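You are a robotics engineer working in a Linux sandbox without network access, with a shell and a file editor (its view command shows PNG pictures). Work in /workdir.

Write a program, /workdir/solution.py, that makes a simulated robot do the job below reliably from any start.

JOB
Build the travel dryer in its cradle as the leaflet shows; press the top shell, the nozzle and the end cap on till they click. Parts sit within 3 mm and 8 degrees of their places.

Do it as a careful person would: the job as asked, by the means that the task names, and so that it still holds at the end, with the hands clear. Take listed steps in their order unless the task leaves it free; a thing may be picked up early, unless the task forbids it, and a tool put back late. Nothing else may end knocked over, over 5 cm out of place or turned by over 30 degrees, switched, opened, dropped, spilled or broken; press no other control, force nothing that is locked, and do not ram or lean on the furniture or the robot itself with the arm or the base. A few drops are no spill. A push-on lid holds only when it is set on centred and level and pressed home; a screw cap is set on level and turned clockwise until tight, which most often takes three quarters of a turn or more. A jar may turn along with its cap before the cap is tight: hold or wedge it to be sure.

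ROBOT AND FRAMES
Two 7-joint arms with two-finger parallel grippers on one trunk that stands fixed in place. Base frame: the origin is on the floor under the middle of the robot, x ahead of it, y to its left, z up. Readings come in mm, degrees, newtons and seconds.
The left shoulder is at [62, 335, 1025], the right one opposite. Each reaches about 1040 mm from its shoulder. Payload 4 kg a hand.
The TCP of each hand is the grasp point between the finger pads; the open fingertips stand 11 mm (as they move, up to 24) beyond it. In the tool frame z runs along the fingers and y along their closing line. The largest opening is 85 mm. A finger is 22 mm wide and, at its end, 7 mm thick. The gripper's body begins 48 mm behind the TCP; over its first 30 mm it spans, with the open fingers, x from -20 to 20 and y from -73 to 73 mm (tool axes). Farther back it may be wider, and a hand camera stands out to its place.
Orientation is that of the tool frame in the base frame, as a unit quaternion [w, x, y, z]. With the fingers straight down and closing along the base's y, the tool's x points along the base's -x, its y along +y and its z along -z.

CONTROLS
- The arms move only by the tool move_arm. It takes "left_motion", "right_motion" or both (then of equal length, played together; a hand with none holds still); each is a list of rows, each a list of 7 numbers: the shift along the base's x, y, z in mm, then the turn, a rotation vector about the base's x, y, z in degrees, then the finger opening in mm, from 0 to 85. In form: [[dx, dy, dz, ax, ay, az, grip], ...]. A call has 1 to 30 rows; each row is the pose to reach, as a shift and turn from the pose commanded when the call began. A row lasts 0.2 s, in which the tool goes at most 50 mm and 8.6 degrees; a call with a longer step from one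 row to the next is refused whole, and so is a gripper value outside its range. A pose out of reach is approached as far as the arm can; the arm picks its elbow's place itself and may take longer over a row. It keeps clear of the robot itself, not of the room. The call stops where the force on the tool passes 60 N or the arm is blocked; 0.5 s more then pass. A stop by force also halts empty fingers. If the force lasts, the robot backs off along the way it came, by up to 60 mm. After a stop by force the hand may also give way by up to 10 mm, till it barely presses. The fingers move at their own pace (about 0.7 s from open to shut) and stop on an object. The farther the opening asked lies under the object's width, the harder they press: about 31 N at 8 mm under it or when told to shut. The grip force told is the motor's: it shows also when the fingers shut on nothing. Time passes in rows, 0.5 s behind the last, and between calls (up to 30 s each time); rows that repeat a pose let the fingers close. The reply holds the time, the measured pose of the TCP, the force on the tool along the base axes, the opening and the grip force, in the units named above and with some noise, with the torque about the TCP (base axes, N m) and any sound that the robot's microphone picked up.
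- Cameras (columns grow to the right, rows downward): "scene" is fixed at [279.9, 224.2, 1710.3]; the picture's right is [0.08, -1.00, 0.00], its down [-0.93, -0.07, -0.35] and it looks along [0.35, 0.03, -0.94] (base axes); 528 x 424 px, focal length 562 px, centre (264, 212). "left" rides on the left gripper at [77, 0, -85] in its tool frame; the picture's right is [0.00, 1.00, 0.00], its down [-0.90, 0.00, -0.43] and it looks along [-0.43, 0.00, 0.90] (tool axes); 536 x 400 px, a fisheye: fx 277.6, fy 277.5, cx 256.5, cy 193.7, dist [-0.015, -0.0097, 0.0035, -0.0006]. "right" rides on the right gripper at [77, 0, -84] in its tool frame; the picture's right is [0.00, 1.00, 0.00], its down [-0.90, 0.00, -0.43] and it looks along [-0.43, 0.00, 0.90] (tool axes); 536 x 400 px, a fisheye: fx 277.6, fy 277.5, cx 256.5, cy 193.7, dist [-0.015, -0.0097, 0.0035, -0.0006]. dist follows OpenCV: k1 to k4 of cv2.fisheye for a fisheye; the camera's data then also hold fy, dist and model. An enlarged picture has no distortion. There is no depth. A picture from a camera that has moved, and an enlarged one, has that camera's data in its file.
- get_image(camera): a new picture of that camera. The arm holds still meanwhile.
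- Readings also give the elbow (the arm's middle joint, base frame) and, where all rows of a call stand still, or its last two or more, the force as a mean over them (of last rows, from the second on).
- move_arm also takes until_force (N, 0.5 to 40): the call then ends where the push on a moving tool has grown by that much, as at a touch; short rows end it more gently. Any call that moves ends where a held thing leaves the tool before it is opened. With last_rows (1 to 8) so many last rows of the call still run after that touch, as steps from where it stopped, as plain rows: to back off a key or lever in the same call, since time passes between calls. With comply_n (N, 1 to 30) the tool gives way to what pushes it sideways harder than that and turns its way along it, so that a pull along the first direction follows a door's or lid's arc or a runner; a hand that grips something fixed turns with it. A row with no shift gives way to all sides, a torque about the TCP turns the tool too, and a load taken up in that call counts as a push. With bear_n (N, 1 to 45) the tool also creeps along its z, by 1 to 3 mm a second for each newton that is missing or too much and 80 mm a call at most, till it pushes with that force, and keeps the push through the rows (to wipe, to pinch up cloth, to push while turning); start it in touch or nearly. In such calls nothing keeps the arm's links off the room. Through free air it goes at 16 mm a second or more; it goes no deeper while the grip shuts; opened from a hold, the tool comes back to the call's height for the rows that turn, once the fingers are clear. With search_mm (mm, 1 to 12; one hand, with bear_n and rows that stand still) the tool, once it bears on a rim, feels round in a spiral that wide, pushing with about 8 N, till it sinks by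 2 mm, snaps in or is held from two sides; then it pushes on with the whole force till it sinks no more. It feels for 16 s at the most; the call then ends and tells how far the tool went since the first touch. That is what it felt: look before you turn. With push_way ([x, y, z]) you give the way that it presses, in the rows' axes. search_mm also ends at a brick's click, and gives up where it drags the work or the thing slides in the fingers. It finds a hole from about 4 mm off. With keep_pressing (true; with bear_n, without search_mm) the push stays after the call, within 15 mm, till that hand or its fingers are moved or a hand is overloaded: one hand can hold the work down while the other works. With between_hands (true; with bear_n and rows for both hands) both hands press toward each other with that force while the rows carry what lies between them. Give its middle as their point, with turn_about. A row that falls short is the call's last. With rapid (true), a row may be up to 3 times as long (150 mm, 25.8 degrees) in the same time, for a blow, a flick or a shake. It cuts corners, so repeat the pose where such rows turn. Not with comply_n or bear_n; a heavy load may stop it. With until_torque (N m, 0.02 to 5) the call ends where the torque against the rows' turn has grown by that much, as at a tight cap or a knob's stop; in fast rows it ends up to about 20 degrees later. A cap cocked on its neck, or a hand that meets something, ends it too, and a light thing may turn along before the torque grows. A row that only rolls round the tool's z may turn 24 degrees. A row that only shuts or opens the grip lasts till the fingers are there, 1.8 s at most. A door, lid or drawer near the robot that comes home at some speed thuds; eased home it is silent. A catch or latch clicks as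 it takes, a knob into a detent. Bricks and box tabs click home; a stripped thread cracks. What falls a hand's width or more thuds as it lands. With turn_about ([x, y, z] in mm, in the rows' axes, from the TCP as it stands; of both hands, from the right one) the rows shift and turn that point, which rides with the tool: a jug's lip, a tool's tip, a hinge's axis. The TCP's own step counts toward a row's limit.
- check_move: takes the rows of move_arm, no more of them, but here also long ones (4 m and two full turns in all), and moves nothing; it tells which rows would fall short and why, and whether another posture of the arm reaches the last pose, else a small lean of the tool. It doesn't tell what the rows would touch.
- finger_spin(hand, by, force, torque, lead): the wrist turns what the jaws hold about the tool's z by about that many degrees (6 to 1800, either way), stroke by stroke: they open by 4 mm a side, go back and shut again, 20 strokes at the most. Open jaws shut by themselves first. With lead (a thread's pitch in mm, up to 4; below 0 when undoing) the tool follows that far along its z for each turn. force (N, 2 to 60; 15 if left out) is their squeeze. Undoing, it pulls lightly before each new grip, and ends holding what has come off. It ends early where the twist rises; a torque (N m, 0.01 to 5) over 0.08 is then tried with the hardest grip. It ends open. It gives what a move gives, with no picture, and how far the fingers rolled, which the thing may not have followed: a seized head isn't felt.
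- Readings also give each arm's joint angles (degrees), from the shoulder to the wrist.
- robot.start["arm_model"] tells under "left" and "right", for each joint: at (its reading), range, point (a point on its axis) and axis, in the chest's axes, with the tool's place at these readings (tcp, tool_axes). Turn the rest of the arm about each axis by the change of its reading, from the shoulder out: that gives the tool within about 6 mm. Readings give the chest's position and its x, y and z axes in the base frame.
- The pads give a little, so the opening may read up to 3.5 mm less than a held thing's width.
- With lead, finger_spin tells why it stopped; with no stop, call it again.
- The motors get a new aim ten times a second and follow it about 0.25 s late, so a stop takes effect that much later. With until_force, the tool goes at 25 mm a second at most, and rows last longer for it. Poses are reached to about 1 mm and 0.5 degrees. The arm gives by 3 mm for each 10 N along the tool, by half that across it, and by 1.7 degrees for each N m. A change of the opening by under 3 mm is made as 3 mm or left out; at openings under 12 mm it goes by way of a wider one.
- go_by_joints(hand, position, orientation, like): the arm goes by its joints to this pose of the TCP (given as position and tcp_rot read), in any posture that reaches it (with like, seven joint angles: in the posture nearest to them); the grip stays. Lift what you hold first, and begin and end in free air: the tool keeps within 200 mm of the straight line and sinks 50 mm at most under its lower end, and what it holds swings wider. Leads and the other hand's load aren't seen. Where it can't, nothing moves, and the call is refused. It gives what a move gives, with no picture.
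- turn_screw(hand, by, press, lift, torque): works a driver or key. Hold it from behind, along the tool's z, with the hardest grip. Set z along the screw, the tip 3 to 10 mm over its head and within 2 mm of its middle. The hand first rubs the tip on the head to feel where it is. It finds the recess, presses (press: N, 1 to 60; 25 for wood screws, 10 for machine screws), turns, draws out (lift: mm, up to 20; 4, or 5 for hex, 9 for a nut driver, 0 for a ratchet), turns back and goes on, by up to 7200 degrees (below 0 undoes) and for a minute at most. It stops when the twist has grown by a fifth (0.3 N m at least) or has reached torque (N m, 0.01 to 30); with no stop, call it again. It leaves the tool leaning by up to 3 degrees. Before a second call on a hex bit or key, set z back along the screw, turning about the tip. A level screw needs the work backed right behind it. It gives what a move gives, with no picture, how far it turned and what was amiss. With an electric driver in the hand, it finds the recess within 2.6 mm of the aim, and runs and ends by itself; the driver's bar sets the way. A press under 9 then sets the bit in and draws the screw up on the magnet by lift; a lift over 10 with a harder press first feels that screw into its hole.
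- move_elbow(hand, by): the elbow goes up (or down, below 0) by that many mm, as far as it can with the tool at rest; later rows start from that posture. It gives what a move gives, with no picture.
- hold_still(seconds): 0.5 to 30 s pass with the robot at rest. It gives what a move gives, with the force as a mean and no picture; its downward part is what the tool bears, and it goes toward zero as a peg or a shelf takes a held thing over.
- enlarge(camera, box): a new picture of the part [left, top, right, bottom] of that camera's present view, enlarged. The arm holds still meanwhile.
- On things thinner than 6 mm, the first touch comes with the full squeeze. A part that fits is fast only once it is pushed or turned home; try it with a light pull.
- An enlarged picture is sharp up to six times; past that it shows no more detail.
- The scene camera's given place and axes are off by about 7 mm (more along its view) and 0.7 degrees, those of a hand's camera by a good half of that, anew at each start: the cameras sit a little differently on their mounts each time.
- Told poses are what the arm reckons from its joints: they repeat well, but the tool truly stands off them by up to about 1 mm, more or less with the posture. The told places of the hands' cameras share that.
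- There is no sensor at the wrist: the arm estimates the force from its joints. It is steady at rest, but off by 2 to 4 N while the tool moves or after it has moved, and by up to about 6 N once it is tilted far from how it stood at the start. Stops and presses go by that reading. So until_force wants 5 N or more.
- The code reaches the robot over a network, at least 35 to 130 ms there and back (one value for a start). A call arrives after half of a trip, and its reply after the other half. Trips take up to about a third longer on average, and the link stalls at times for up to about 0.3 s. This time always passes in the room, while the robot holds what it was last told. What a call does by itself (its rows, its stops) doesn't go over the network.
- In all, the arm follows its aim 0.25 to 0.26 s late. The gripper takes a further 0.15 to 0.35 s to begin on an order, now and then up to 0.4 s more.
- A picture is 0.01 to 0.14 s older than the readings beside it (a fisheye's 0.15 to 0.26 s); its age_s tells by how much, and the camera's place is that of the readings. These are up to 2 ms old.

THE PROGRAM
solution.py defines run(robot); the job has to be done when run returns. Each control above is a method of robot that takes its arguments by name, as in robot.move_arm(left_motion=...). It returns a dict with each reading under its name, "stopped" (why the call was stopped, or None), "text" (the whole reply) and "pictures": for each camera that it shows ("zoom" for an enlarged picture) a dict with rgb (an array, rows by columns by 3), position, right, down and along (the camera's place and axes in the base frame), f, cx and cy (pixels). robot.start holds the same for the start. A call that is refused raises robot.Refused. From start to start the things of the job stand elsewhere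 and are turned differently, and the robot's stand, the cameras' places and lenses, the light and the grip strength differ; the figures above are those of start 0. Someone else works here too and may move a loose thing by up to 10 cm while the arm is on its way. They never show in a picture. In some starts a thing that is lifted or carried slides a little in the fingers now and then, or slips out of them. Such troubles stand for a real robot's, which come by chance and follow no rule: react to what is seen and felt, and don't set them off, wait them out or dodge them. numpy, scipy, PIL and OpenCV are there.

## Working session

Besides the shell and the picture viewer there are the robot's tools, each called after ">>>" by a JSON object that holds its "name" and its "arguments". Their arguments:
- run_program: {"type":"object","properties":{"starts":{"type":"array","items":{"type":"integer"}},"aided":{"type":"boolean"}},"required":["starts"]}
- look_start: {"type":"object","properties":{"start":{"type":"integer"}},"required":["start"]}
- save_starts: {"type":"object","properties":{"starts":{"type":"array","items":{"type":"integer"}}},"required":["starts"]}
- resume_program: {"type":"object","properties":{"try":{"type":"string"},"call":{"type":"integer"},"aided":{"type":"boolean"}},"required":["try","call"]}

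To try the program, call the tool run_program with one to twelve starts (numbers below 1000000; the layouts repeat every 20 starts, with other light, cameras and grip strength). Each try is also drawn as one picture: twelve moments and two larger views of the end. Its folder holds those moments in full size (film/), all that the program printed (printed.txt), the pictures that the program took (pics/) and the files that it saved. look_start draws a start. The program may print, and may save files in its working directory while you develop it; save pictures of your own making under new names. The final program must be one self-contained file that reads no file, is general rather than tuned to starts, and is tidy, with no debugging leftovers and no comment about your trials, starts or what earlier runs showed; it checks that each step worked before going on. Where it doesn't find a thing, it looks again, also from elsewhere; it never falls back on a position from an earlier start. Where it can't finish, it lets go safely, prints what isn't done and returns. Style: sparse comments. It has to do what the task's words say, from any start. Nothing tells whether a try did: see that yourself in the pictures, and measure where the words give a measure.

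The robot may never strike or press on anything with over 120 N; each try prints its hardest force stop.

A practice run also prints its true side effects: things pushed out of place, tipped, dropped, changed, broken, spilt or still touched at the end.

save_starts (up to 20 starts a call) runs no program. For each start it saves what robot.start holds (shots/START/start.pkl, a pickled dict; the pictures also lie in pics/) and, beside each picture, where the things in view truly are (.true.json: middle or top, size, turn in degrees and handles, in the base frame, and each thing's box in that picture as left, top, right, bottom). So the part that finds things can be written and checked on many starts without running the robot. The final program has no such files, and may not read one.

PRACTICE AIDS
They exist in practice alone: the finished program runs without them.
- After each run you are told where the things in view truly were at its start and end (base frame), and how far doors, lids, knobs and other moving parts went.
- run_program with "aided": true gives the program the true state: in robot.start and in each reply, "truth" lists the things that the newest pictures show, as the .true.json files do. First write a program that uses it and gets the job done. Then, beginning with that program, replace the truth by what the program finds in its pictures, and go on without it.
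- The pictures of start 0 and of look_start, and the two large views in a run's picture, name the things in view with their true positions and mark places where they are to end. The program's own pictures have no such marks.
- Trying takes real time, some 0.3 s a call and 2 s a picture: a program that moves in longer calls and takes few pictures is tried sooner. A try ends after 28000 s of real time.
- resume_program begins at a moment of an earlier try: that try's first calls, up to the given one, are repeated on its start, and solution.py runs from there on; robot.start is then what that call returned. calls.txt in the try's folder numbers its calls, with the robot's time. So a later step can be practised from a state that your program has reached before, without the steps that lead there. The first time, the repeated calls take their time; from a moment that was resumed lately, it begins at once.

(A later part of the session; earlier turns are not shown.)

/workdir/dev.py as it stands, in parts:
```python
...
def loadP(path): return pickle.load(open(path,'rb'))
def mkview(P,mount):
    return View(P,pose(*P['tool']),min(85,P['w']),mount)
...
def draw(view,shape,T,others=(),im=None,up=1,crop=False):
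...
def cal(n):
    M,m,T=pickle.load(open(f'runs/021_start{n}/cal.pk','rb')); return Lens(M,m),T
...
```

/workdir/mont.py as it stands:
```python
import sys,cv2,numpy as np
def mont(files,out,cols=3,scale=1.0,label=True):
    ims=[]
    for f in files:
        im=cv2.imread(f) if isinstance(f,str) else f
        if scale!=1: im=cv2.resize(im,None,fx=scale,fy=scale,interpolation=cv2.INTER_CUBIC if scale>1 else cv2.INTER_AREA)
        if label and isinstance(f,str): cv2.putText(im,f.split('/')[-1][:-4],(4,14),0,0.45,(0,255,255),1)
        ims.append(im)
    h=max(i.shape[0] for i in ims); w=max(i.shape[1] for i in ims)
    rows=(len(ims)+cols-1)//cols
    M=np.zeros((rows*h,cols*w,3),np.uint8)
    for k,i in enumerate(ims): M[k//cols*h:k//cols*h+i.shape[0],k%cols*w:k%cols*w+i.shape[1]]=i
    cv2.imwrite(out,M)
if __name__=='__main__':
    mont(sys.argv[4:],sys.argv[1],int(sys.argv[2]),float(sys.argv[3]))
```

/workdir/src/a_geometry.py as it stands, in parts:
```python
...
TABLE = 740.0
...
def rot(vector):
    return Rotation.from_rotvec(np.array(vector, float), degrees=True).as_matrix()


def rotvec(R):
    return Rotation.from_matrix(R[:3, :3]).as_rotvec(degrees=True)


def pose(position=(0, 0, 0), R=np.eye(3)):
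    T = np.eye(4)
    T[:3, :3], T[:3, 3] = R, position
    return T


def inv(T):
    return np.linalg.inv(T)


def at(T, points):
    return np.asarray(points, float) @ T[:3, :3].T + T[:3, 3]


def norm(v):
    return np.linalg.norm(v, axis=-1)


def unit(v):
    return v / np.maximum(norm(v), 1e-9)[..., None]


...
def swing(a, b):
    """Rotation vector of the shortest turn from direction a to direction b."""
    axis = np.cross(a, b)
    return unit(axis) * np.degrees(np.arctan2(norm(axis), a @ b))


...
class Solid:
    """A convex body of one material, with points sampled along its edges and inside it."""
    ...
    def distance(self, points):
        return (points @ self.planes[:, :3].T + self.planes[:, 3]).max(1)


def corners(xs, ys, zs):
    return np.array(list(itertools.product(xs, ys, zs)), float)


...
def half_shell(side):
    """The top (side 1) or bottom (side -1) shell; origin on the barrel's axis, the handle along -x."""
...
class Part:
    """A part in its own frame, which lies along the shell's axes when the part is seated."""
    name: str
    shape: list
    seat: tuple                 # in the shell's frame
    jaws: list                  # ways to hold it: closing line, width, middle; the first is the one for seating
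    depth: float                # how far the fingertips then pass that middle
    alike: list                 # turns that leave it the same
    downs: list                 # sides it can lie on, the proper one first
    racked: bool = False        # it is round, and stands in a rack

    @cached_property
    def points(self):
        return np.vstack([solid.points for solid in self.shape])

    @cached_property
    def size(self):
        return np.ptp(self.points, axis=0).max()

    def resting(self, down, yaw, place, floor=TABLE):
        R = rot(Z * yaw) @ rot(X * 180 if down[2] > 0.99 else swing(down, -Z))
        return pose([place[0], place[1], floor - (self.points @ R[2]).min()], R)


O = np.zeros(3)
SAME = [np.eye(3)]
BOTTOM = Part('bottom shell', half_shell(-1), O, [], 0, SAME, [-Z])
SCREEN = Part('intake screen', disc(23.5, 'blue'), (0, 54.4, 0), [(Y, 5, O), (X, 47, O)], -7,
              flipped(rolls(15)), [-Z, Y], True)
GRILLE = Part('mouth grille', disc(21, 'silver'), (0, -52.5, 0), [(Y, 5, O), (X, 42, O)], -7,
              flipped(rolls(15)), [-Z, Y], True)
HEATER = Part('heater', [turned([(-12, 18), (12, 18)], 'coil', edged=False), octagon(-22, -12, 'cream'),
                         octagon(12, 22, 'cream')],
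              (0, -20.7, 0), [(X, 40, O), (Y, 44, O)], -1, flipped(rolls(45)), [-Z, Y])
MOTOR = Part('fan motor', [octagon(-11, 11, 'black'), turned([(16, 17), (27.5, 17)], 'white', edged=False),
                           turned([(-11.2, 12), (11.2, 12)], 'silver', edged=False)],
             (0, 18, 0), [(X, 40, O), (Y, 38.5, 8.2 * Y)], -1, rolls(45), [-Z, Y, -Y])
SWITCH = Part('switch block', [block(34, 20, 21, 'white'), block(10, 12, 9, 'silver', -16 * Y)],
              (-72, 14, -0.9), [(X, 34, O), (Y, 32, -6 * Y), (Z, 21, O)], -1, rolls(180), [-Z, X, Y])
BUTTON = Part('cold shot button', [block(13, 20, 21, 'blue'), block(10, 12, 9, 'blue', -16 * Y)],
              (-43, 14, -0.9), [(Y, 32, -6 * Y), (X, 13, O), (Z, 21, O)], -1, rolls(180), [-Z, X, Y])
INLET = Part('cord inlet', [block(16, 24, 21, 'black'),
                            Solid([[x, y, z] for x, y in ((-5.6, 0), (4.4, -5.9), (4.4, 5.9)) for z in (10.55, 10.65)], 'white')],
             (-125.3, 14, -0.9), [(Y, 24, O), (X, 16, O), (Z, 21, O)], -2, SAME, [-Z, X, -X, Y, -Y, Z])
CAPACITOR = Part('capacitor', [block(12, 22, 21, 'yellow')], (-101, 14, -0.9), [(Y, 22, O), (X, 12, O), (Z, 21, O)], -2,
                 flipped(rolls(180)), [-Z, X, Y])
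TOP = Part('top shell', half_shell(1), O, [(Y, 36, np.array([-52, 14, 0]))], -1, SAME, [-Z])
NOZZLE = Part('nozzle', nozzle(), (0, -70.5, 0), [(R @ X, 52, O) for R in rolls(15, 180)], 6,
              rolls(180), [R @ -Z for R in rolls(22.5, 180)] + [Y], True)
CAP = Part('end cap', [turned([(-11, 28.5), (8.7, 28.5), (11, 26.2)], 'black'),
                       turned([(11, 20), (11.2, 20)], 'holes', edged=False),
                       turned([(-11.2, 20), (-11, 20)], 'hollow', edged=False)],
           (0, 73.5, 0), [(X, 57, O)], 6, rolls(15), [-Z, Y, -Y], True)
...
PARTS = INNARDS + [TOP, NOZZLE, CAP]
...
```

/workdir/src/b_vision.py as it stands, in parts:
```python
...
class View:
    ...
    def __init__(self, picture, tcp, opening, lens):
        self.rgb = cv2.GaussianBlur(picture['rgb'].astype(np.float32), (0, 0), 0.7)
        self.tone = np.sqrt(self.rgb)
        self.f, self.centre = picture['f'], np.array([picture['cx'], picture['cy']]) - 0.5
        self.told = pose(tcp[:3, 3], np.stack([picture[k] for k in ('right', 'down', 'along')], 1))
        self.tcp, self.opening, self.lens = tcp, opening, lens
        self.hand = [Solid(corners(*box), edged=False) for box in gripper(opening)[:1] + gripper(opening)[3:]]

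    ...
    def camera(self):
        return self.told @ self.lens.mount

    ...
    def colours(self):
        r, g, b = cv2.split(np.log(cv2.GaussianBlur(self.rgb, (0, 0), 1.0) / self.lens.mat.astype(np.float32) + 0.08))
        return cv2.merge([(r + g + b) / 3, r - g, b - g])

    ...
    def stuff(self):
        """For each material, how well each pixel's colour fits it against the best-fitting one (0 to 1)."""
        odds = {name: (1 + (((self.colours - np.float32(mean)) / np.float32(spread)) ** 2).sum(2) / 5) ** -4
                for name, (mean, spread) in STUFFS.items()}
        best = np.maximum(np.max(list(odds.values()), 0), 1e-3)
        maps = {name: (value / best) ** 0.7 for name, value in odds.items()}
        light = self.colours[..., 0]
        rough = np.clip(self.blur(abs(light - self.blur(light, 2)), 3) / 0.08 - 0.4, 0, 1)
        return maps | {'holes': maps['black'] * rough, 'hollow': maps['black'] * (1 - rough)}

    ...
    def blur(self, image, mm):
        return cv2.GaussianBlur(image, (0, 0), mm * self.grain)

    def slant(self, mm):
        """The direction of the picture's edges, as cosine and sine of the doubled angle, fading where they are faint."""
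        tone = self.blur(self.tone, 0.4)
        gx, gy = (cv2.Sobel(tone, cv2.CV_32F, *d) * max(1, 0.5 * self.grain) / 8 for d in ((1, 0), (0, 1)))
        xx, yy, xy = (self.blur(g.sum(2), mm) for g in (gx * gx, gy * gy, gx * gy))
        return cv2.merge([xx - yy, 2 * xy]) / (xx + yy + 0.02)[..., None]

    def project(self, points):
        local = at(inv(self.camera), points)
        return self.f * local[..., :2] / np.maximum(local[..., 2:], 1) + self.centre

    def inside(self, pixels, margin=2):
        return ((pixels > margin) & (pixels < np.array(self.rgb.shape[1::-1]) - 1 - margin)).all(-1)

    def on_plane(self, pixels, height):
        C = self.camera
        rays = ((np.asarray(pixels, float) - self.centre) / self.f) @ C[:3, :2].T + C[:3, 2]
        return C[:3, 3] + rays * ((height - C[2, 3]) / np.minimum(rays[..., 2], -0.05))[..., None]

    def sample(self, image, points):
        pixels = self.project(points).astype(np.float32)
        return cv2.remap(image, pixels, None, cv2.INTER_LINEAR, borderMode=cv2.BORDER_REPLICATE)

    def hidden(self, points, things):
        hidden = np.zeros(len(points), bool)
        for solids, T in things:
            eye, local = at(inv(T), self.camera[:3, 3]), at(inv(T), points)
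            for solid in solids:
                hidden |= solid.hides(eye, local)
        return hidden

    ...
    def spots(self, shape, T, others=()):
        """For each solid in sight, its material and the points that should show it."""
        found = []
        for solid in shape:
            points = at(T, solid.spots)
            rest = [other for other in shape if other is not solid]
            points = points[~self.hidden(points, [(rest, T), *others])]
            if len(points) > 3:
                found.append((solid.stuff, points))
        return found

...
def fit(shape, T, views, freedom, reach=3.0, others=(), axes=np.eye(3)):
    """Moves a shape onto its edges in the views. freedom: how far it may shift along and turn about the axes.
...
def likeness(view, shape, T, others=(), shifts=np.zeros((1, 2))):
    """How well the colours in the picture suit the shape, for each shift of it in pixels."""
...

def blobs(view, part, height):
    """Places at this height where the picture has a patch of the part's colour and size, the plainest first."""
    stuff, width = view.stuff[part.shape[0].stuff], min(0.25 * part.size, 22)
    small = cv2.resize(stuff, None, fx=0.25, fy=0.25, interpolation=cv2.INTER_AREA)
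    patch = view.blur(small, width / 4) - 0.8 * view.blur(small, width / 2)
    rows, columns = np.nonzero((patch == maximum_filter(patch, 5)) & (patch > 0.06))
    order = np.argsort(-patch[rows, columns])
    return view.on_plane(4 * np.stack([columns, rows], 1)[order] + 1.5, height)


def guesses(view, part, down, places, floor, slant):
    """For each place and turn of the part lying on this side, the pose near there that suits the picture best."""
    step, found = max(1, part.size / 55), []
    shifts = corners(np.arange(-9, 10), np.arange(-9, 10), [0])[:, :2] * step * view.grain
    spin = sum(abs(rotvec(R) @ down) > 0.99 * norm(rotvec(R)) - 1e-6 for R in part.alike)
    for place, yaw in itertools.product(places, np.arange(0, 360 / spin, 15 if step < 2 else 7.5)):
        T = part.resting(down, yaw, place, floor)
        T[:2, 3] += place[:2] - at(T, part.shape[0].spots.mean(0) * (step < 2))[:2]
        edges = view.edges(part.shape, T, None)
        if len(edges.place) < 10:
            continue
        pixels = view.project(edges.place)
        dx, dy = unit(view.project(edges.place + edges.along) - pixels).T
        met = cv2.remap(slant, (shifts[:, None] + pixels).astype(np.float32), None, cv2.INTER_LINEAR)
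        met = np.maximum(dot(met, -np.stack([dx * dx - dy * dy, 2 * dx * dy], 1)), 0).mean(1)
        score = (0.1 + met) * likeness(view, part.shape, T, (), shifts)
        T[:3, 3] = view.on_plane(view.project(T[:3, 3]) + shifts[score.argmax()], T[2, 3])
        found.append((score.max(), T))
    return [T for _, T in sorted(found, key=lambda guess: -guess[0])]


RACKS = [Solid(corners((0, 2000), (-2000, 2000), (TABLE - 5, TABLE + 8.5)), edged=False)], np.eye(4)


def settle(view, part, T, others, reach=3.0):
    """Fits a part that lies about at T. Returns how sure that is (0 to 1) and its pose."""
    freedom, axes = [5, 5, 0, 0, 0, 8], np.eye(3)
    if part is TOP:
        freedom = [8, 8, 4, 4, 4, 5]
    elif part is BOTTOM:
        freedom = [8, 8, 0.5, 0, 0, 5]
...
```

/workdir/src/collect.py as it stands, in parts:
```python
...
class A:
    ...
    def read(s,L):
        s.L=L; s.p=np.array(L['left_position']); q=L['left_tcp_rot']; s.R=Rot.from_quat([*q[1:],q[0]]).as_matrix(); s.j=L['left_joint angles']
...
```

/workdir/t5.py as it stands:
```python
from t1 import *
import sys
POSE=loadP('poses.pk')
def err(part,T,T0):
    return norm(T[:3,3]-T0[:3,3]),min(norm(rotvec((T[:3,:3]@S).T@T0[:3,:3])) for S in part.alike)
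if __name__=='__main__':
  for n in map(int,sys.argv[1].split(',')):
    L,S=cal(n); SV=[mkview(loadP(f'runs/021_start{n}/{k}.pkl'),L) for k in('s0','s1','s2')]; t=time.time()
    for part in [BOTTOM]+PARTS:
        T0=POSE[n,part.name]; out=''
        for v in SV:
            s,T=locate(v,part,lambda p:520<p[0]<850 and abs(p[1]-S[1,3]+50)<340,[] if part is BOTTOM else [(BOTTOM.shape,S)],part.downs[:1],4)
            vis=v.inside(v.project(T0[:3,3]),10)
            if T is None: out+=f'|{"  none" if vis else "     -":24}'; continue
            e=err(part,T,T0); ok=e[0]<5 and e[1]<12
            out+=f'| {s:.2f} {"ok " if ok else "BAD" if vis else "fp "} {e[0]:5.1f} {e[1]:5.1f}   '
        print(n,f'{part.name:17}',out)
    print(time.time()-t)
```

View /workdir/start0/pics/000_scene.png

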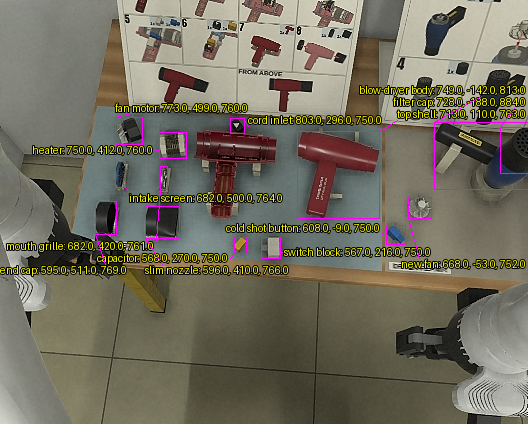

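```bash
cd /workdir; cat > t6.py <<'E'
from dev import *
ims=[]
for n in (0,19):
    for k in('s0','s1','s2'):
        P=loadP(f'runs/021_start{n}/{k}.pkl'); ims.append(P['rgb'][...,::-1].copy())
mont(ims,'v/a.png',3)
E
python3 t6.py; ls shots | head; ls shots/* | head
```

```text
0
1
10
11
12
13
14
15
16
17
shots/0:
pics
start.pkl

shots/1:
pics
start.pkl

shots/10:
pics
```

View /workdir/v/a.png

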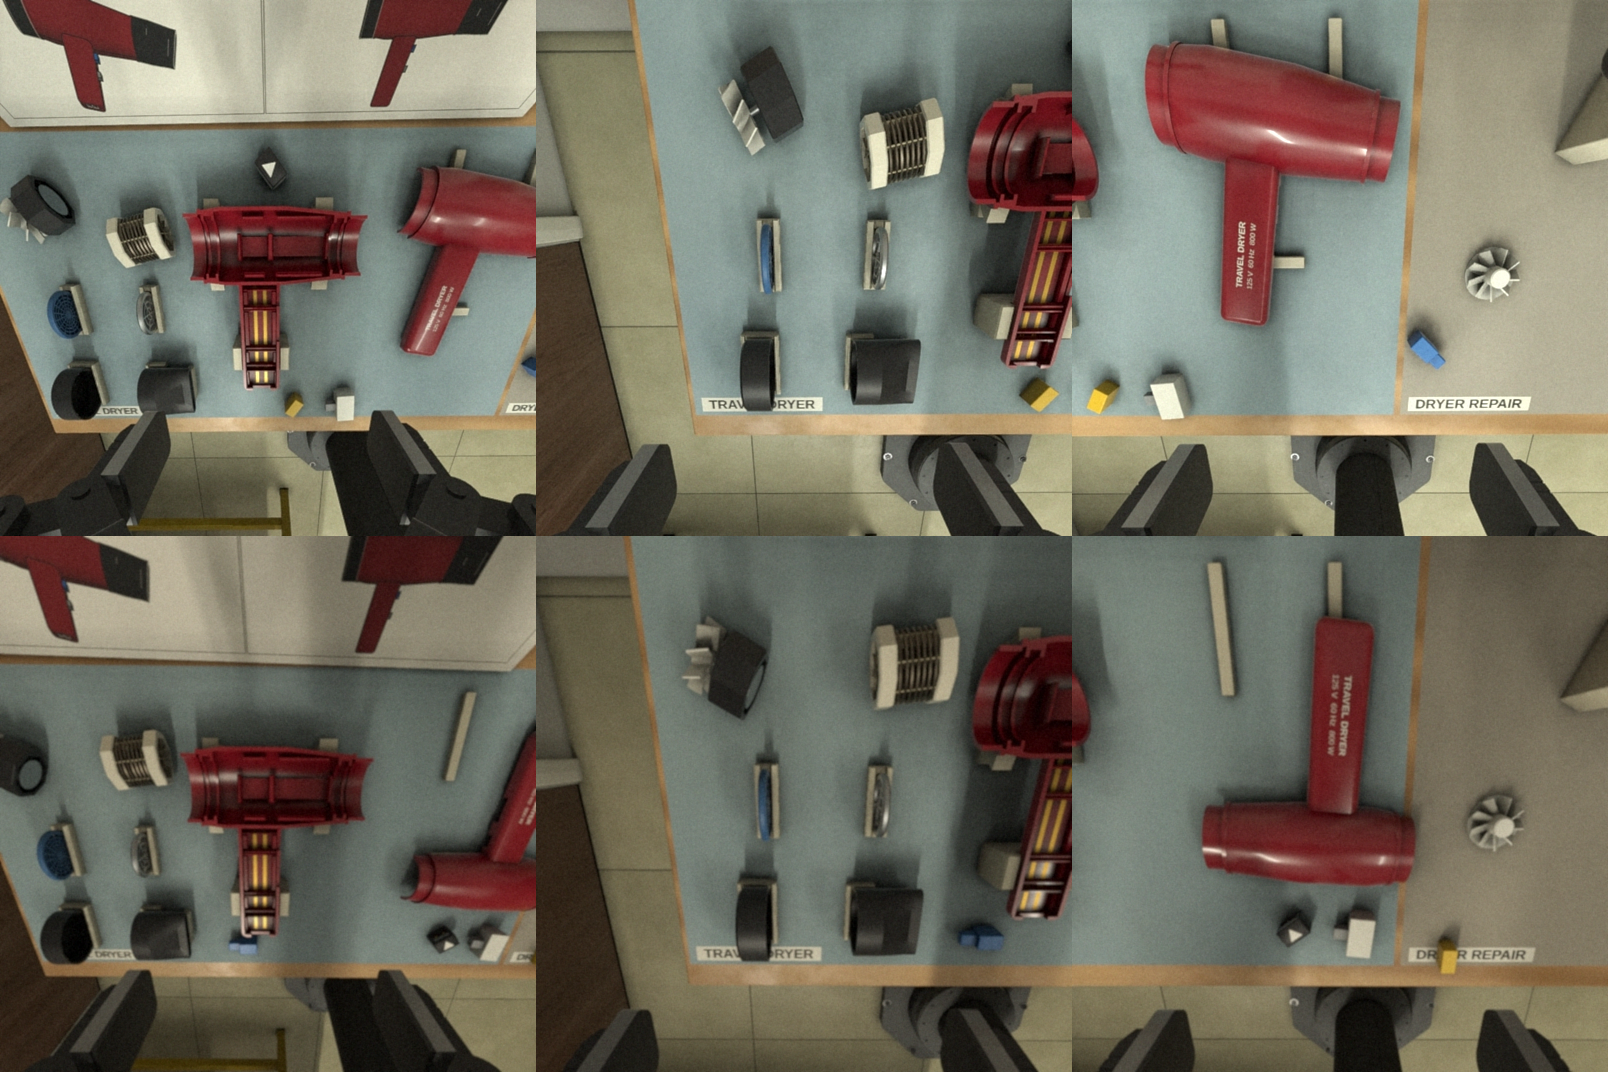

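```bash
cd /workdir; cat > t6.py <<'E'
from t5 import *
for n,k,part in((0,'s2',TOP),(14,'s2',TOP),(19,'s0',BOTTOM)):
    L,S=cal(n); v=mkview(loadP(f'runs/021_start{n}/{k}.pkl'),L); T0=POSE[n,part.name]
    floor = TABLE + {BOTTOM: 15.3, TOP: 6}.get(part, 0)
    pl=blobs(v,part,part.resting(-Z,0,O,floor)[2,3]+15*(part is TOP)); print(n,T0[:3,3],rotvec(T0),'\n',pl[:5])
    t=time.time(); G=guesses(v,part,-Z,pl[:3],floor,v.slant(2.5)); print(time.time()-t)
    for T in G[:5]:
        s,U=settle(v,part,T,[],7); s2,U=settle(v,part,U,[],2); print(T[:3,3],rotvec(T),s,s2,err(part,U,T0))
    print(settle(v,part,T0,[],2)[0])
E
python3 t6.py
```

```text
0 [766.11 102.46 746.51] [ 0.77  0.13 -9.31] 
 [[759.68  59.4  761.  ]
 [777.85 149.08 761.  ]
 [672.78 131.4  761.  ]
 [738.04 236.18 761.  ]
 [418.93 235.81 761.  ]]
1.1343424320220947
[697.01 120.49 746.  ] [  -0.   -0. -105.] 0.26284701710873115 0.3554705269799114 (np.float64(62.77348688586329), np.float64(94.29553562240056))
[697.02 128.9  746.  ] [ -0.   -0.  -97.5] 0.24027239681449034 0.29971729646937517 (np.float64(67.55323309605522), np.float64(85.50470200462308))
[697.01 114.89 746.  ] [  -0.    -0.  -112.5] 0.30118902060051345 0.34005383291203434 (np.float64(66.14523394499176), np.float64(98.78296387962953))
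[697.02 134.5  746.  ] [ -0.  -0. -90.] 0.22557201183452236 0.27049145951885417 (np.float64(70.82487275673718), np.float64(80.48632633306086))
[697.01 106.48 746.  ] [  -0.   -0. -120.] 0.22282799275243753 0.2152810529700019 (np.float64(68.92576177241371), np.float64(113.16232906634434))
0.7970875978397278
14 [782.8   98.32 746.24] [-0.41  0.11 -3.68] 
 [[779.04  53.3  761.  ]
 [788.1  148.1  761.  ]
 [687.16 117.73 761.  ]
 [738.97 237.2  761.  ]
 [456.15  38.54 761.  ]]
1.1813082695007324
[710.65 110.38 746.  ] [ -0.   -0.  -97.5] 0.31599161739340564 0.32370724489542685 (np.float64(68.18334471443943), np.float64(95.30736011006503))
[710.6  118.63 746.  ] [ -0.  -0. -90.] 0.28454468269253796 0.3269958263598189 (np.float64(72.49858007203045), np.float64(87.78169299376648))
[710.67 107.62 746.  ] [  -0.   -0. -105.] 0.2643695465704377 0.30319875167117194 (np.float64(66.79233931290683), np.float64(98.03255297983124))
[710.58 121.38 746.  ] [  0.    0.  -82.5] 0.2381717571258703 0.28671247262559013 (np.float64(75.31257305293339), np.float64(83.45145846107063))
[780.35 132.1  746.  ] [ 0.   0.  97.5] 0.19280422322860655 0.18998622110184693 (np.float64(36.78362722493236), np.float64(101.14623911126715))
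0.7886932508905572
19 [742.34 293.07 785.56] [-0.   -0.    0.14] 
 [[882.94 216.39 785.2 ]
 [745.79 256.68 785.2 ]
 [879.9  423.65 785.2 ]
 [744.87 329.72 785.2 ]
 [666.48 125.12 785.2 ]]
0.9211475849151611
[741.   278.32 785.2 ] [0. 0. 0.] 0.2278578908845687 0.23298577576895096 (np.float64(16.340400919492385), np.float64(0.3898413620736294))
[738.8  270.82 785.2 ] [ 0.   0.  -7.5] 0.4937069829630191 0.5211429202815998 (np.float64(0.624568465049258), np.float64(0.03273272410697716))
[743.26 278.43 785.2 ] [0.  0.  7.5] 0.26047173014016756 0.2625027674960249 (np.float64(25.070872754093635), np.float64(0.3755790364465685))
[741.18 263.62 785.2 ] [  0.    0.  172.5] 0.24545494332288464 0.27345671317006087 (np.float64(29.897090658090317), np.float64(172.4052185418369))
[745.85 251.82 785.2 ] [  0.   0. 180.] 0.21059057018721977 0.21200021293048968 (np.float64(37.042208663785594), np.float64(179.92914003051743))
0.5251790403526274
```

```bash
cd /workdir; python3 - <<'E'
s=open('src/b_vision.py').read()
i=s.index('def blobs(')
s=s[:i]+'''def blobs(view, part, height):
    """Places at this height where the picture has a patch of the part's colour and size, the plainest first."""
    small = cv2.resize(view.stuff[part.shape[0].stuff], None, fx=0.25, fy=0.25, interpolation=cv2.INTER_AREA)
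    patch = view.blur(small, part.size / 18) - 0.8 * view.blur(small, part.size / 9)
    rows, columns = np.nonzero((patch == maximum_filter(patch, 5)) & (patch > 0.06))
    order = np.argsort(-patch[rows, columns])
    return view.on_plane(4 * np.stack([columns, rows], 1)[order] + 1.5, height)


def guesses(view, part, poses):
    """Slides each pose across the picture to where it suits best. Returns them, the best first."""
    steps, step = (np.arange(-12, 13), 3.0) if part.big else (np.arange(-8, 9), 1.2)
    shifts, found = corners(steps, steps, [0])[:, :2] * step * view.grain, []
    slant = view.slant(0.8 * step)
    for T in poses:
        edges = view.edges(part.shape, T, None)
        if len(edges.place) < 10:
            continue
        place, along = (a[::len(a) // 100 + 1] for a in edges[:2])
        pixels = view.project(place)
        dx, dy = unit(view.project(place + along) - pixels).T
        met = cv2.remap(slant, (shifts[:, None] + pixels).astype(np.float32), None, cv2.INTER_LINEAR)
        met = np.maximum(met[..., 0] * (dy * dy - dx * dx) - met[..., 1] * 2 * dx * dy, 0).mean(1)
        score = (0.1 + met) * likeness(view, part.shape, T, (), shifts)
        found.append((score.max(), pose(view.on_plane(view.project(T[:3, 3]) + shifts[score.argmax()], T[2, 3]), T[:3, :3])))
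    return [T for _, T in sorted(found, key=lambda guess: -guess[0])]


RACKS = [Solid(corners((0, 2000), (-2000, 2000), (TABLE - 5, TABLE + 8.5)), edged=False)], np.eye(4)


def rate(view, part, T, others, share):
    """How well the picture bears out the part at T (0 to 1), and how much of it the picture shows."""
    seen = len(view.edges(part.shape, T, others).place) / max(len(view.edges(part.shape, T, None).place), 1)
    whole = view.inside(view.project(at(T, part.points))).mean()
    return share * likeness(view, part.shape, T, [(view.hand, view.tcp), *others])[0], seen * whole ** 2


def settle(view, part, T, others, reach=2.0):
    """Fits a part that rests about at T. Returns its pose, how well that fits, and how much of it shows."""
    freedom, axes = [5, 5, 0, 0, 0, 8], np.eye(3)
    if part.big:
        freedom = [8, 8, 4, 4, 4, 5] if part is TOP else [8, 8, 0, 0, 0, 5]
        T, _ = fit(part.shape, T, [view], freedom, 3 * reach, others)
    elif part.racked and abs(T[2, 1]) < 0.5:
        others, axes = [*others, RACKS], rot(Z * np.degrees(np.arctan2(-T[0, 1], T[1, 1])))
        freedom = [5, 5, 0.2, 1, 10 if part is NOZZLE else 0, 8]
    T, share = fit(part.shape, T, [view], freedom, reach, others, axes)
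    return T, *rate(view, part, T, others, share)


Sighting = namedtuple('Sighting', 'sure part pose')


def confirm(views, part, T, others):
    """Tries a pose on all the views that would show it."""
    fits = []
    for view in views:
        if view.inside(view.project(T[:3, 3])):
            U, good, shown = settle(view, part, T, others)
            near = np.exp(-(max(0, norm(U[:3, 3] - T[:3, 3]) - 3) / 3) ** 2)
            fits.append((good * near, shown * view.grain / max(v.grain for v in views), U))
    if not fits:
        return Sighting(0.0, part, T)
    sure = sum(good * weight for good, weight, _ in fits) / max(sum(weight for _, weight, _ in fits), 0.45)
    return Sighting(sure, part, max(fits, key=lambda f: f[0] * f[1])[2])


def sightings(views, part, allowed, others, downs):
    """Where the part may rest on one of these sides, the surest first."""
    found = []
    for view, down in itertools.product(views, downs):
        middle = part.resting(down, 0, O)
        places = [p for p in blobs(view, part, at(middle, part.middle)[2]) if allowed(p) and not view.hidden(p[None], others)]
        yaws = np.arange(0, 360 / part.spin(down), 7.5 if part.big else 15)
        poses = [part.resting(down, yaw, place) for place in places[:3] for yaw in yaws]
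        for T in distinct(part, guesses(view, part, poses), 4):
            T, good, _ = settle(view, part, T, others)
            if good > 0.3 and allowed(T[:3, 3]) and not any(part.same(T, s.pose, 3, 8) for s in found):
                sure, _, T = confirm(views, part, T, others)
                found.append(Sighting(sure * (1 if down is part.downs[0] else 0.93), part, T))
    return sorted(found, key=lambda s: -s.sure)


def distinct(part, poses, count):
    kept = []
    for T in poses:
        if len(kept) < count and not any(part.same(T, U, 0.2 * part.size, 20) for U in kept):
            kept.append(T)
    return kept


def overlap(a, b):
    """Whether two sightings claim the same room."""
    spots = at(inv(b.pose) @ a.pose, np.vstack([solid.spots for solid in a.part.shape]))
    return np.mean(np.min([solid.distance(spots) for solid in b.part.shape], 0) < 0) > 0.15


def agreed(found, least=0.35):
    """Gives each part its surest sighting that no surer one contradicts."""
    kept = []
    for s in sorted(found, key=lambda s: -s.sure):
        if s.sure > least and not any(k.part is s.part or overlap(k, s) or overlap(s, k) for k in kept):
            kept.append(s)
    return kept
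'''
s=s.replace('''        tone = self.blur(self.tone, 0.4)
        gx, gy = (cv2.Sobel(tone, cv2.CV_32F, *d) * max(1, 0.5 * self.grain) / 8 for d in ((1, 0), (0, 1)))
        xx, yy, xy = (self.blur(g.sum(2), mm) for g in (gx * gx, gy * gy, gx * gy))
        return cv2.merge([xx - yy, 2 * xy]) / (xx + yy + 0.02)[..., None]
''','''        if mm not in self.slants:
            tone = self.blur(self.tone, 0.4)
            gx, gy = (cv2.Sobel(tone, cv2.CV_32F, *d) * max(1, 0.5 * self.grain) / 8 for d in ((1, 0), (0, 1)))
            xx, yy, xy = (self.blur(g.sum(2), mm) for g in (gx * gx, gy * gy, gx * gy))
            self.slants[mm] = cv2.merge([xx - yy, 2 * xy]) / (xx + yy + 0.02)[..., None]
        return self.slants[mm]
''').replace("self.tcp, self.opening, self.lens = tcp, opening, lens","self.tcp, self.opening, self.lens, self.slants = tcp, opening, lens, {}")
open('src/b_vision.py','w').write(s)

s=open('src/a_geometry.py').read()
s=s.replace('''    racked: bool = False        # it is round, and stands in a rack
''','''    racked: bool = False        # it is round, and stands in a rack
    raised: float = 0.0         # how far over the table it rests
''')
i=s.index("    def resting("); j=s.index("O = np.zeros(3)")
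s=s[:i]+'''    @cached_property
    def big(self):
        return self.size > 100

    @cached_property
    def middle(self):
        return np.mean([solid.spots for solid in (self.shape[2::3] if self.big else self.shape[:1])], (0, 1))

    def resting(self, down, yaw, place):
        """Its pose on this side with its middle over a place."""
        R = rot(Z * yaw) @ rot(X * 180 if down[2] > 0.99 else swing(down, -Z))
        return pose([*(place - R @ self.middle)[:2], TABLE + self.raised - (self.points @ R[2]).min()], R)

    def spin(self, down):
        """How many of the turns about this direction leave it the same."""
        return sum(R @ down @ down > 0.999 for R in self.alike)

    def nearest(self, T, to):
        """Of the poses that come to the same as T, the one nearest to another."""
        turn = T[:3, :3].T @ to[:3, :3]
        return T @ pose(R=max(self.alike, key=lambda R: np.vdot(R, turn)))

    def same(self, T, U, mm, degrees):
        return norm(T[:3, 3] - U[:3, 3]) < mm and norm(rotvec(inv(self.nearest(T, U)) @ U)) < degrees


'''+s[j:]
s=s.replace("BOTTOM = Part('bottom shell', half_shell(-1), O, [], 0, SAME, [-Z])","BOTTOM = Part('bottom shell', half_shell(-1), O, [], 0, SAME, [-Z], raised=15.4)")
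s=s.replace("-1, SAME, [-Z])\nNOZZLE","-1, SAME, [-Z], raised=6.0)\nNOZZLE")
open('src/a_geometry.py','w').write(s)
E
cat > t5.py <<'E'
from t1 import *
import sys
POSE=loadP('poses.pk')
def err(part,T,T0):
    return norm(T[:3,3]-T0[:3,3]),min(norm(rotvec((T[:3,:3]@S).T@T0[:3,:3])) for S in part.alike)
if __name__=='__main__':
  cv2.setNumThreads(1)
  for n in map(int,sys.argv[1].split(',')):
    L,S=cal(n); SV=[mkview(loadP(f'runs/021_start{n}/{k}.pkl'),L) for k in('s0','s1','s2')]; t=time.time()
    ok=lambda p:520<p[0]<850 and abs(p[1]-S[1,3]+50)<340
    F={BOTTOM:sightings(SV[:1],BOTTOM,ok,[],BOTTOM.downs)}; others=[(BOTTOM.shape,S)]
    for part in [TOP]+[p for p in PARTS if p is not TOP]:
        F[part]=sightings(SV,part,ok,others,part.downs[:1])
        if part is TOP and F[TOP]: others.append((TOP.shape,F[TOP][0].pose))
    A={s.part:s for s in agreed(sum(F.values(),[]))}
    out=''
    for part,f in F.items():
        T0=POSE[n,part.name]; good=lambda s:part.same(s.pose,T0,5,12)
        tr=max([s.sure for s in f if good(s)],default=0); fa=max([s.sure for s in f if not good(s)],default=0)
        out+=f"{part.name[-6:]} {tr:.2f}/{fa:.2f}{'' if part in A and good(A[part]) else ' BAD' if part in A else ' MISS'} | "
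    print(n,out,round(time.time()-t))
E
export OMP_NUM_THREADS=1 OPENBLAS_NUM_THREADS=1; python3 t5.py 0,1,5,8 & python3 t5.py 11,14,18,19; wait
```

```text
11  shell 0.00/0.00 MISS |  shell 0.83/0.18 | screen 0.79/0.36 | grille 0.60/0.40 | heater 0.81/0.33 |  motor 0.68/0.29 |  block 0.63/0.32 | button 0.79/0.59 |  inlet 0.83/0.63 | acitor 0.83/0.47 | nozzle 0.82/0.59 | nd cap 0.46/0.57 BAD |  14
14  shell 0.00/0.00 MISS |  shell 0.00/0.25 MISS | screen 0.74/0.27 | grille 0.64/0.38 | heater 0.68/0.29 |  motor 0.65/0.30 |  block 0.52/0.40 | button 0.77/0.48 |  inlet 0.66/0.53 | acitor 0.89/0.13 | nozzle 0.77/0.57 | nd cap 0.42/0.48 BAD |  13
18  shell 0.00/0.00 MISS |  shell 0.00/0.27 MISS | screen 0.78/0.29 | grille 0.59/0.29 | heater 0.70/0.28 |  motor 0.49/0.33 |  block 0.43/0.17 | button 0.73/0.55 |  inlet 0.64/0.52 | acitor 0.83/0.43 | nozzle 0.74/0.60 | nd cap 0.36/0.49 BAD |  15
19  shell 0.00/0.34 MISS |  shell 0.80/0.09 | screen 0.73/0.45 | grille 0.59/0.36 | heater 0.74/0.34 |  motor 0.62/0.29 |  block 0.57/0.40 | button 0.66/0.46 |  inlet 0.74/0.58 | acitor 0.78/0.41 | nozzle 0.77/0.60 | nd cap 0.40/0.50 BAD |  18
0  shell 0.00/0.00 MISS |  shell 0.00/0.16 MISS | screen 0.76/0.36 | grille 0.65/0.39 | heater 0.76/0.41 |  motor 0.82/0.44 |  block 0.50/0.34 | button 0.72/0.56 |  inlet 0.00/0.34 MISS | acitor 0.83/0.50 | nozzle 0.79/0.59 | nd cap 0.42/0.48 BAD |  14
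1  shell 0.00/0.00 MISS |  shell 0.28/0.32 MISS | screen 0.75/0.49 | grille 0.31/0.31 MISS | heater 0.70/0.26 |  motor 0.75/0.31 |  block 0.64/0.39 | button 0.86/0.52 |  inlet 0.80/0.65 | acitor 0.91/0.47 | nozzle 0.85/0.63 | nd cap 0.42/0.51 BAD |  14
5  shell 0.00/0.00 MISS |  shell 0.00/0.37 BAD | screen 0.74/0.38 | grille 0.60/0.40 | heater 0.75/0.54 |  motor 0.77/0.38 |  block 0.57/0.27 | button 0.75/0.50 |  inlet 0.82/0.60 | acitor 0.77/0.45 | nozzle 0.84/0.60 | nd cap 0.00/0.52 BAD |  15
8  shell 0.00/0.00 MISS |  shell 0.76/0.27 | screen 0.77/0.40 | grille 0.00/0.35 MISS | heater 0.77/0.33 |  motor 0.63/0.31 |  block 0.80/0.34 | button 0.69/0.52 |  inlet 0.63/0.48 | acitor 0.86/0.63 | nozzle 0.81/0.61 | nd cap 0.40/0.54 BAD |  19
```

```bash
cd /workdir; cat > t6.py <<'E'
from t5 import *
for n,k,part in((0,'s2',TOP),(0,'s0',BOTTOM),(19,'s0',BOTTOM)):
    L,S=cal(n); v=mkview(loadP(f'runs/021_start{n}/{k}.pkl'),L); T0=POSE[n,part.name]
    pl=blobs(v,part,at(part.resting(-Z,0,O),part.middle)[2]); print(n,at(T0,part.middle),rotvec(T0),'\n',pl[:4])
ims=[]
for n,part in ((0,CAP),(5,CAP),(8,GRILLE),(1,GRILLE)):
    L,S=cal(n); T0=POSE[n,part.name]
    for k in('s0','s1'):
        v=mkview(loadP(f'runs/021_start{n}/{k}.pkl'),L)
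        for F in (T0,T0@pose(R=rot(Z*180)))[:1+(part is CAP)]:
            T,g,sh=settle(v,part,F,[]); print(n,k,round(g,2),round(sh,2),err(part,T,F),likeness(v,part.shape,T,[RACKS]),[(s,len(p),v.sample(v.stuff[s],p[None]).mean().round(2)) for s,p in v.spots(part.shape,T,[RACKS])])
            ims.append(draw(v,part.shape,T,up=4,crop=300))
mont(ims,'v/a.png',4)
E
python3 t6.py
```

```text
0 [712.26 125.68 760.94] [ 0.77  0.13 -9.31] 
 [[ 761.92  106.95  760.06]
 [ 417.97  236.37  760.06]
 [ 417.77   41.32  760.06]
 [ 417.6  -133.56  760.06]]
0 [686.83 307.59 771.85] [ 0.   -0.    0.23] 
 [[741.2  304.6  771.24]
 [892.52 421.45 771.24]
 [765.76 125.   771.24]
 [892.28 199.64 771.24]]
19 [685.36 307.33 771.5 ] [-0.   -0.    0.14] 
 [[741.54 301.19 771.24]
 [889.97 214.28 771.24]
 [685.91  51.3  771.24]
 [886.72 435.52 771.24]]
0 s0 0.66 0.85 (np.float64(3.6996475826790887), np.float64(4.029520600454218)) [0.75] [('black', 27, np.float32(1.0)), ('hollow', 36, np.float32(0.51))]
0 s0 0.59 0.88 (np.float64(5.472731632081439), np.float64(3.493368302995936)) [0.73] [('black', 18, np.float32(1.0)), ('holes', 38, np.float32(0.49))]
0 s1 0.23 0.82 (np.float64(1.3932808604043632), np.float64(1.6918486648126014)) [0.28] [('black', 39, np.float32(0.75)), ('hollow', 36, np.float32(0.0))]
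0 s1 0.43 0.86 (np.float64(2.7499345447843853), np.float64(1.8910882827748834)) [0.62] [('black', 39, np.float32(0.91)), ('holes', 38, np.float32(0.36))]
5 s0 0.42 0.01 (np.float64(0.5917155228577355), np.float64(1.423483328079723)) [0.44] [('black', 15, np.float32(1.0)), ('hollow', 36, np.float32(0.84))]
5 s0 0.56 0.03 (np.float64(1.3827917191201342), np.float64(3.0249877507207414)) [0.61] [('black', 13, np.float32(1.0)), ('holes', 38, np.float32(0.21))]
5 s1 0.24 0.82 (np.float64(0.425373162047519), np.float64(0.32491021550001614)) [0.28] [('black', 39, np.float32(0.76)), ('hollow', 36, np.float32(0.0))]
5 s1 0.49 0.87 (np.float64(2.067729733322513), np.float64(0.6066823985135812)) [0.74] [('black', 39, np.float32(0.9)), ('holes', 38, np.float32(0.55))]
8 s0 0.67 0.82 (np.float64(2.882963627418098), np.float64(2.38932044367926)) [0.83] [('silver', 40, np.float32(0.81))]
8 s1 0.52 0.82 (np.float64(1.140753591882319), np.float64(2.5896934855389153)) [0.74] [('silver', 40, np.float32(0.71))]
1 s0 0.41 0.82 (np.float64(0.7606120052575456), np.float64(5.644598305886334)) [0.69] [('silver', 40, np.float32(0.66))]
1 s1 0.37 0.82 (np.float64(1.1719981278773115), np.float64(0.676557074078552)) [0.54] [('silver', 40, np.float32(0.49))]
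```

View /workdir/v/a.png

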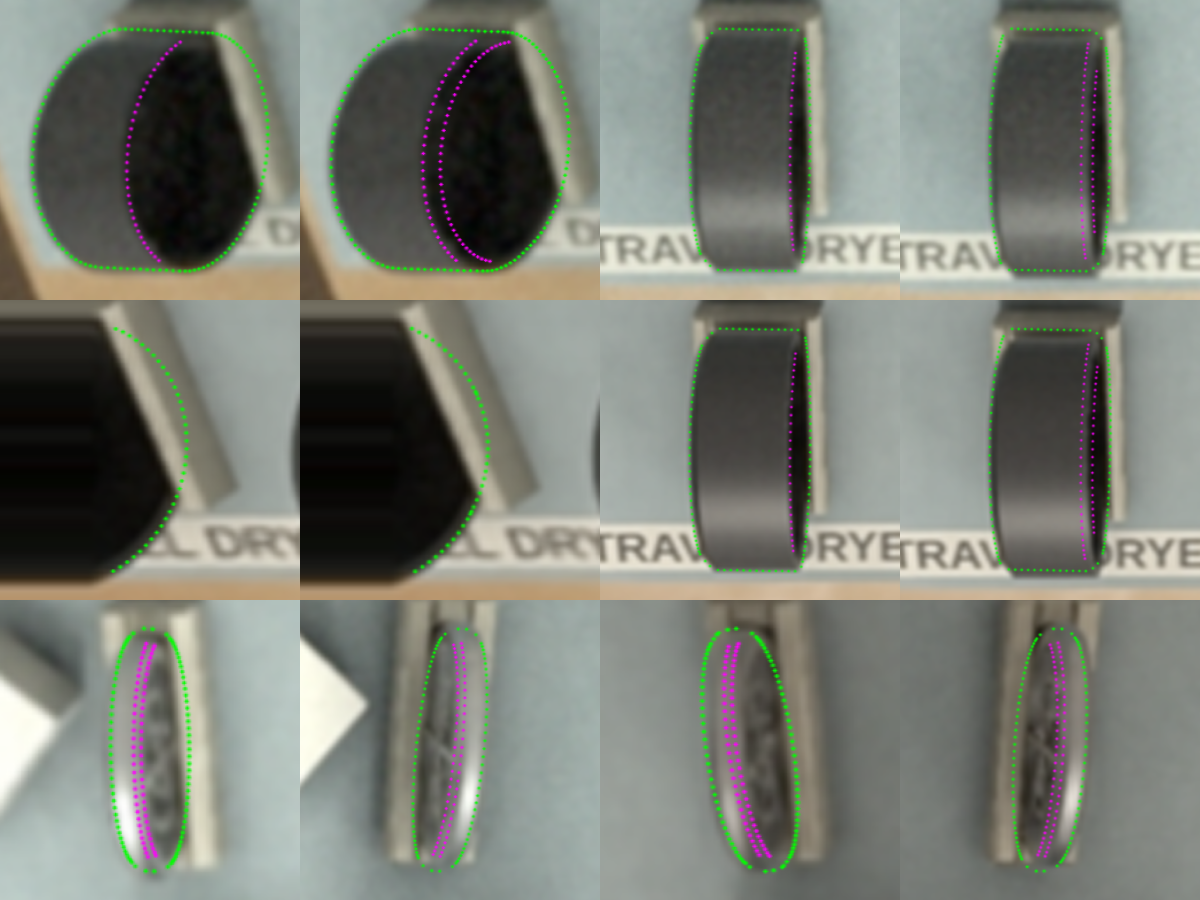

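```bash
cd /workdir; python3 - <<'E'
s=open('src/a_geometry.py').read()
s=s.replace("return np.mean([solid.spots for solid in (self.shape[2::3] if self.big else self.shape[:1])], (0, 1))","return self.shape[2 if self.big else 0].spots.mean(0)")
open('src/a_geometry.py','w').write(s)
s=open('src/b_vision.py').read()
s=s.replace('''            if len(points) > 3:
''','''            grazed = solid.stuff in ('holes', 'hollow') and abs(unit(self.camera[:3, 3] - T[:3, 3]) @ T[:3, 1]) < 0.6
            if len(points) > 3 and not grazed:
''')
s=s.replace('''        light = self.colours[..., 0]
        rough = np.clip(self.blur(abs(light - self.blur(light, 2)), 3) / 0.08 - 0.4, 0, 1)
''','''        light = np.log(self.blur(self.rgb.mean(2), 0.4) / self.lens.mat.mean() + 0.15).astype(np.float32)
        rough = np.clip(self.blur(abs(light - self.blur(light, 1.5)), 2) / 0.05 - 0.5, 0, 1)
''')
s=s.replace("for place in places[:3] for yaw","for place in places[:2 if part.big else 6] for yaw")
s=s.replace("sure * (1 if down is part.downs[0] else 0.93)","sure * usual(part, T)")
s=s.replace('''def distinct(''','''def usual(part, T):
    """Less than 1 for a pose in which the part isn't laid out."""
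    R = part.nearest(T, np.eye(4))
    return 1.0 if (np.trace(R[:3, :3]) > 2.8 if part.racked else part.upright(T)) else 0.88


def distinct(''')
open('src/b_vision.py','w').write(s)
s=open('src/a_geometry.py').read()
s=s.replace('''    def nearest(self''','''    def upright(self, T):
        return max((T[:3, :3] @ R)[2, 2] for R in self.alike) > 0.98

    def nearest(self''')
open('src/a_geometry.py','w').write(s)
s=open('t5.py').read()
s=s.replace("for part in [TOP]+[p for p in PARTS if p is not TOP]:","for part in [TOP,SCREEN,CAPACITOR,HEATER,NOZZLE,MOTOR,BUTTON,CAP,INLET,SWITCH,GRILLE]:").replace("if part is TOP and F[TOP]: others.append((TOP.shape,F[TOP][0].pose))","if F[part] and F[part][0].sure>.68: others.append((part.shape,F[part][0].pose))")
open('t5.py','w').write(s)
E
export OMP_NUM_THREADS=1 OPENBLAS_NUM_THREADS=1; python3 t5.py 0,1,5,8 & python3 t5.py 11,14,18,19; wait
```

```text
0  shell 0.59/0.38 |  shell 0.63/0.57 | screen 0.76/0.32 | acitor 0.83/0.50 | heater 0.76/0.41 | nozzle 0.79/0.52 |  motor 0.82/0.37 | button 0.72/0.56 | nd cap 0.74/0.60 |  inlet 0.73/0.19 |  block 0.50/0.34 | grille 0.65/0.42 |  21
1  shell 0.67/0.29 |  shell 0.84/0.64 | screen 0.75/0.49 | acitor 0.91/0.49 | heater 0.70/0.25 | nozzle 0.85/0.56 |  motor 0.75/0.31 | button 0.86/0.42 | nd cap 0.76/0.62 |  inlet 0.80/0.65 |  block 0.64/0.39 | grille 0.39/0.52 BAD |  20
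5  shell 0.63/0.43 |  shell 0.81/0.50 | screen 0.74/0.34 | acitor 0.77/0.45 | heater 0.75/0.54 | nozzle 0.84/0.53 |  motor 0.77/0.38 | button 0.75/0.50 | nd cap 0.00/0.68 BAD |  inlet 0.82/0.60 |  block 0.57/0.27 | grille 0.60/0.35 |  19
8  shell 0.65/0.00 |  shell 0.61/0.46 | screen 0.77/0.36 | acitor 0.86/0.63 | heater 0.77/0.33 | nozzle 0.81/0.54 |  motor 0.53/0.30 | button 0.69/0.52 | nd cap 0.73/0.60 |  inlet 0.63/0.48 |  block 0.80/0.34 | grille 0.56/0.35 |  17
11  shell 0.67/0.56 |  shell 0.83/0.51 | screen 0.79/0.36 | acitor 0.83/0.47 | heater 0.81/0.33 | nozzle 0.82/0.52 |  motor 0.68/0.35 | button 0.79/0.59 | nd cap 0.74/0.61 |  inlet 0.83/0.63 |  block 0.63/0.32 | grille 0.60/0.45 |  22
14  shell 0.58/0.42 |  shell 0.66/0.55 | screen 0.74/0.27 | acitor 0.89/0.00 | heater 0.68/0.29 | nozzle 0.77/0.50 |  motor 0.62/0.30 | button 0.77/0.50 | nd cap 0.72/0.58 |  inlet 0.66/0.53 |  block 0.52/0.40 | grille 0.64/0.44 |  20
18  shell 0.60/0.31 |  shell 0.80/0.49 | screen 0.78/0.26 | acitor 0.83/0.43 | heater 0.70/0.28 | nozzle 0.74/0.53 |  motor 0.49/0.33 | button 0.73/0.55 | nd cap 0.68/0.50 |  inlet 0.64/0.52 |  block 0.43/0.17 | grille 0.59/0.37 |  19
19  shell 0.53/0.34 |  shell 0.80/0.28 | screen 0.73/0.45 | acitor 0.78/0.41 | heater 0.74/0.34 | nozzle 0.77/0.52 |  motor 0.62/0.29 | button 0.66/0.46 | nd cap 0.71/0.55 |  inlet 0.74/0.58 |  block 0.57/0.40 | grille 0.59/0.45 |  17
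```

```bash
cd /workdir; cat > t7.py <<'E'
from t5 import *
cv2.setNumThreads(1)
for n in map(int,sys.argv[1].split(',')):
    L,S=cal(n); t=time.time(); out=''
    V={}
    for f in sorted(glob.glob(f'runs/021_start{n}/p_*_0.pkl')):
        nm=f.split('/p_')[1][:-6].replace('-',' '); V[BY[NAME.get(nm,nm)]]=mkview(loadP(f),L)
    for part,v in V.items():
        T0=POSE[n,part.name]; good=lambda s:part.same(s.pose,T0,3,6)
        f=sightings([v],part,lambda p:norm(p[:2]-T0[:2,3])<40,[(BOTTOM.shape,S)],part.downs)
        tr=max([s.sure for s in f if good(s)],default=0); fa=max([s.sure for s in f if not good(s)],default=0)
        el=0,None
        for q,w in V.items():
            if q is not part:
                U=POSE[n,q.name]
                f=sightings([w],part,lambda p:norm(p[:2]-U[:2,3])<50 and norm(p[:2]-T0[:2,3])>25 and not (part.big and norm(p[:2]-T0[:2,3])<100),[(BOTTOM.shape,S)],part.downs) if len(sys.argv)>2 else []
                if f and f[0].sure>el[0]: el=f[0].sure,q.name[-4:]
        out+=f"{part.name[-6:]} {tr:.2f}/{fa:.2f}{' BAD' if fa>=tr else ''}"+(f" {el[0]:.2f}{el[1]}" if el[0]>.4 else '')+" | "
    print(n,out,round(time.time()-t))
E
export OMP_NUM_THREADS=1 OPENBLAS_NUM_THREADS=1; python3 t7.py 0,1,5,8 x & python3 t7.py 11,14,18,19 x; wait
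```

```text
11 acitor 0.88/0.74 | button 0.88/0.41 0.58reen |  inlet 0.77/0.54 0.58otor | nd cap 0.85/0.61 0.44otor |  motor 0.78/0.00 | heater 0.71/0.31 | screen 0.93/0.41 | grille 0.78/0.38 0.55zzle | nozzle 0.00/0.54 BAD |  block 0.88/0.44 |  shell 0.86/0.53 |  54
14 acitor 0.93/0.77 | button 0.90/0.45 0.59reen |  inlet 0.65/0.44 0.49 cap | nd cap 0.83/0.64 0.54otor |  motor 0.69/0.00 0.42tton | heater 0.82/0.00 | screen 0.89/0.48 | grille 0.84/0.40 | nozzle 0.88/0.57 0.53tton |  block 0.77/0.34 |  shell 0.69/0.00 |  69
18 acitor 0.90/0.76 | button 0.88/0.43 0.54reen |  inlet 0.83/0.56 0.47zzle | nd cap 0.79/0.60 |  motor 0.68/0.00 | heater 0.76/0.00 | screen 0.92/0.49 | grille 0.78/0.00 | nozzle 0.89/0.59 |  block 0.79/0.00 |  shell 0.70/0.37 |  51
19 acitor 0.90/0.71 | button 0.87/0.41 0.59reen |  inlet 0.72/0.50 0.67otor | nd cap 0.85/0.60 0.49zzle |  motor 0.58/0.25 0.40zzle | heater 0.74/0.38 | screen 0.90/0.50 | grille 0.82/0.61 0.42 cap | nozzle 0.00/0.54 BAD |  block 0.82/0.37 |  shell 0.72/0.39 |  55
0 acitor 0.85/0.73 | button 0.89/0.45 0.54reen |  inlet 0.81/0.59 0.57 cap | nd cap 0.84/0.62 0.42zzle |  motor 0.64/0.00 | heater 0.69/0.00 | screen 0.89/0.40 | grille 0.74/0.56 0.43otor | nozzle 0.85/0.72 0.46 cap |  block 0.81/0.35 |  shell 0.75/0.44 |  65
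1 acitor 0.89/0.70 | button 0.91/0.40 0.56reen |  inlet 0.78/0.54 0.60otor | nd cap 0.90/0.62 0.41zzle |  motor 0.59/0.00 | heater 0.66/0.00 | screen 0.86/0.33 | grille 0.75/0.49 | nozzle 0.93/0.57 0.41otor |  block 0.80/0.31 |  shell 0.79/0.32 |  65
5 acitor 0.89/0.78 | button 0.92/0.61 0.42reen |  inlet 0.75/0.58 0.48zzle | nd cap 0.71/0.59 |  motor 0.70/0.30 | heater 0.61/0.00 | screen 0.91/0.45 | grille 0.83/0.38 0.60zzle | nozzle 0.87/0.71 |  block 0.79/0.55 |  shell 0.70/0.40 |  52
8 acitor 0.92/0.68 | button 0.86/0.56 0.60reen |  inlet 0.74/0.55 0.54 cap | nd cap 0.93/0.62 0.42otor |  motor 0.71/0.37 0.41ille | heater 0.73/0.00 | screen 0.92/0.51 | grille 0.79/0.51 | nozzle 0.94/0.64 0.44 cap |  block 0.78/0.39 |  shell 0.84/0.35 |  66
```

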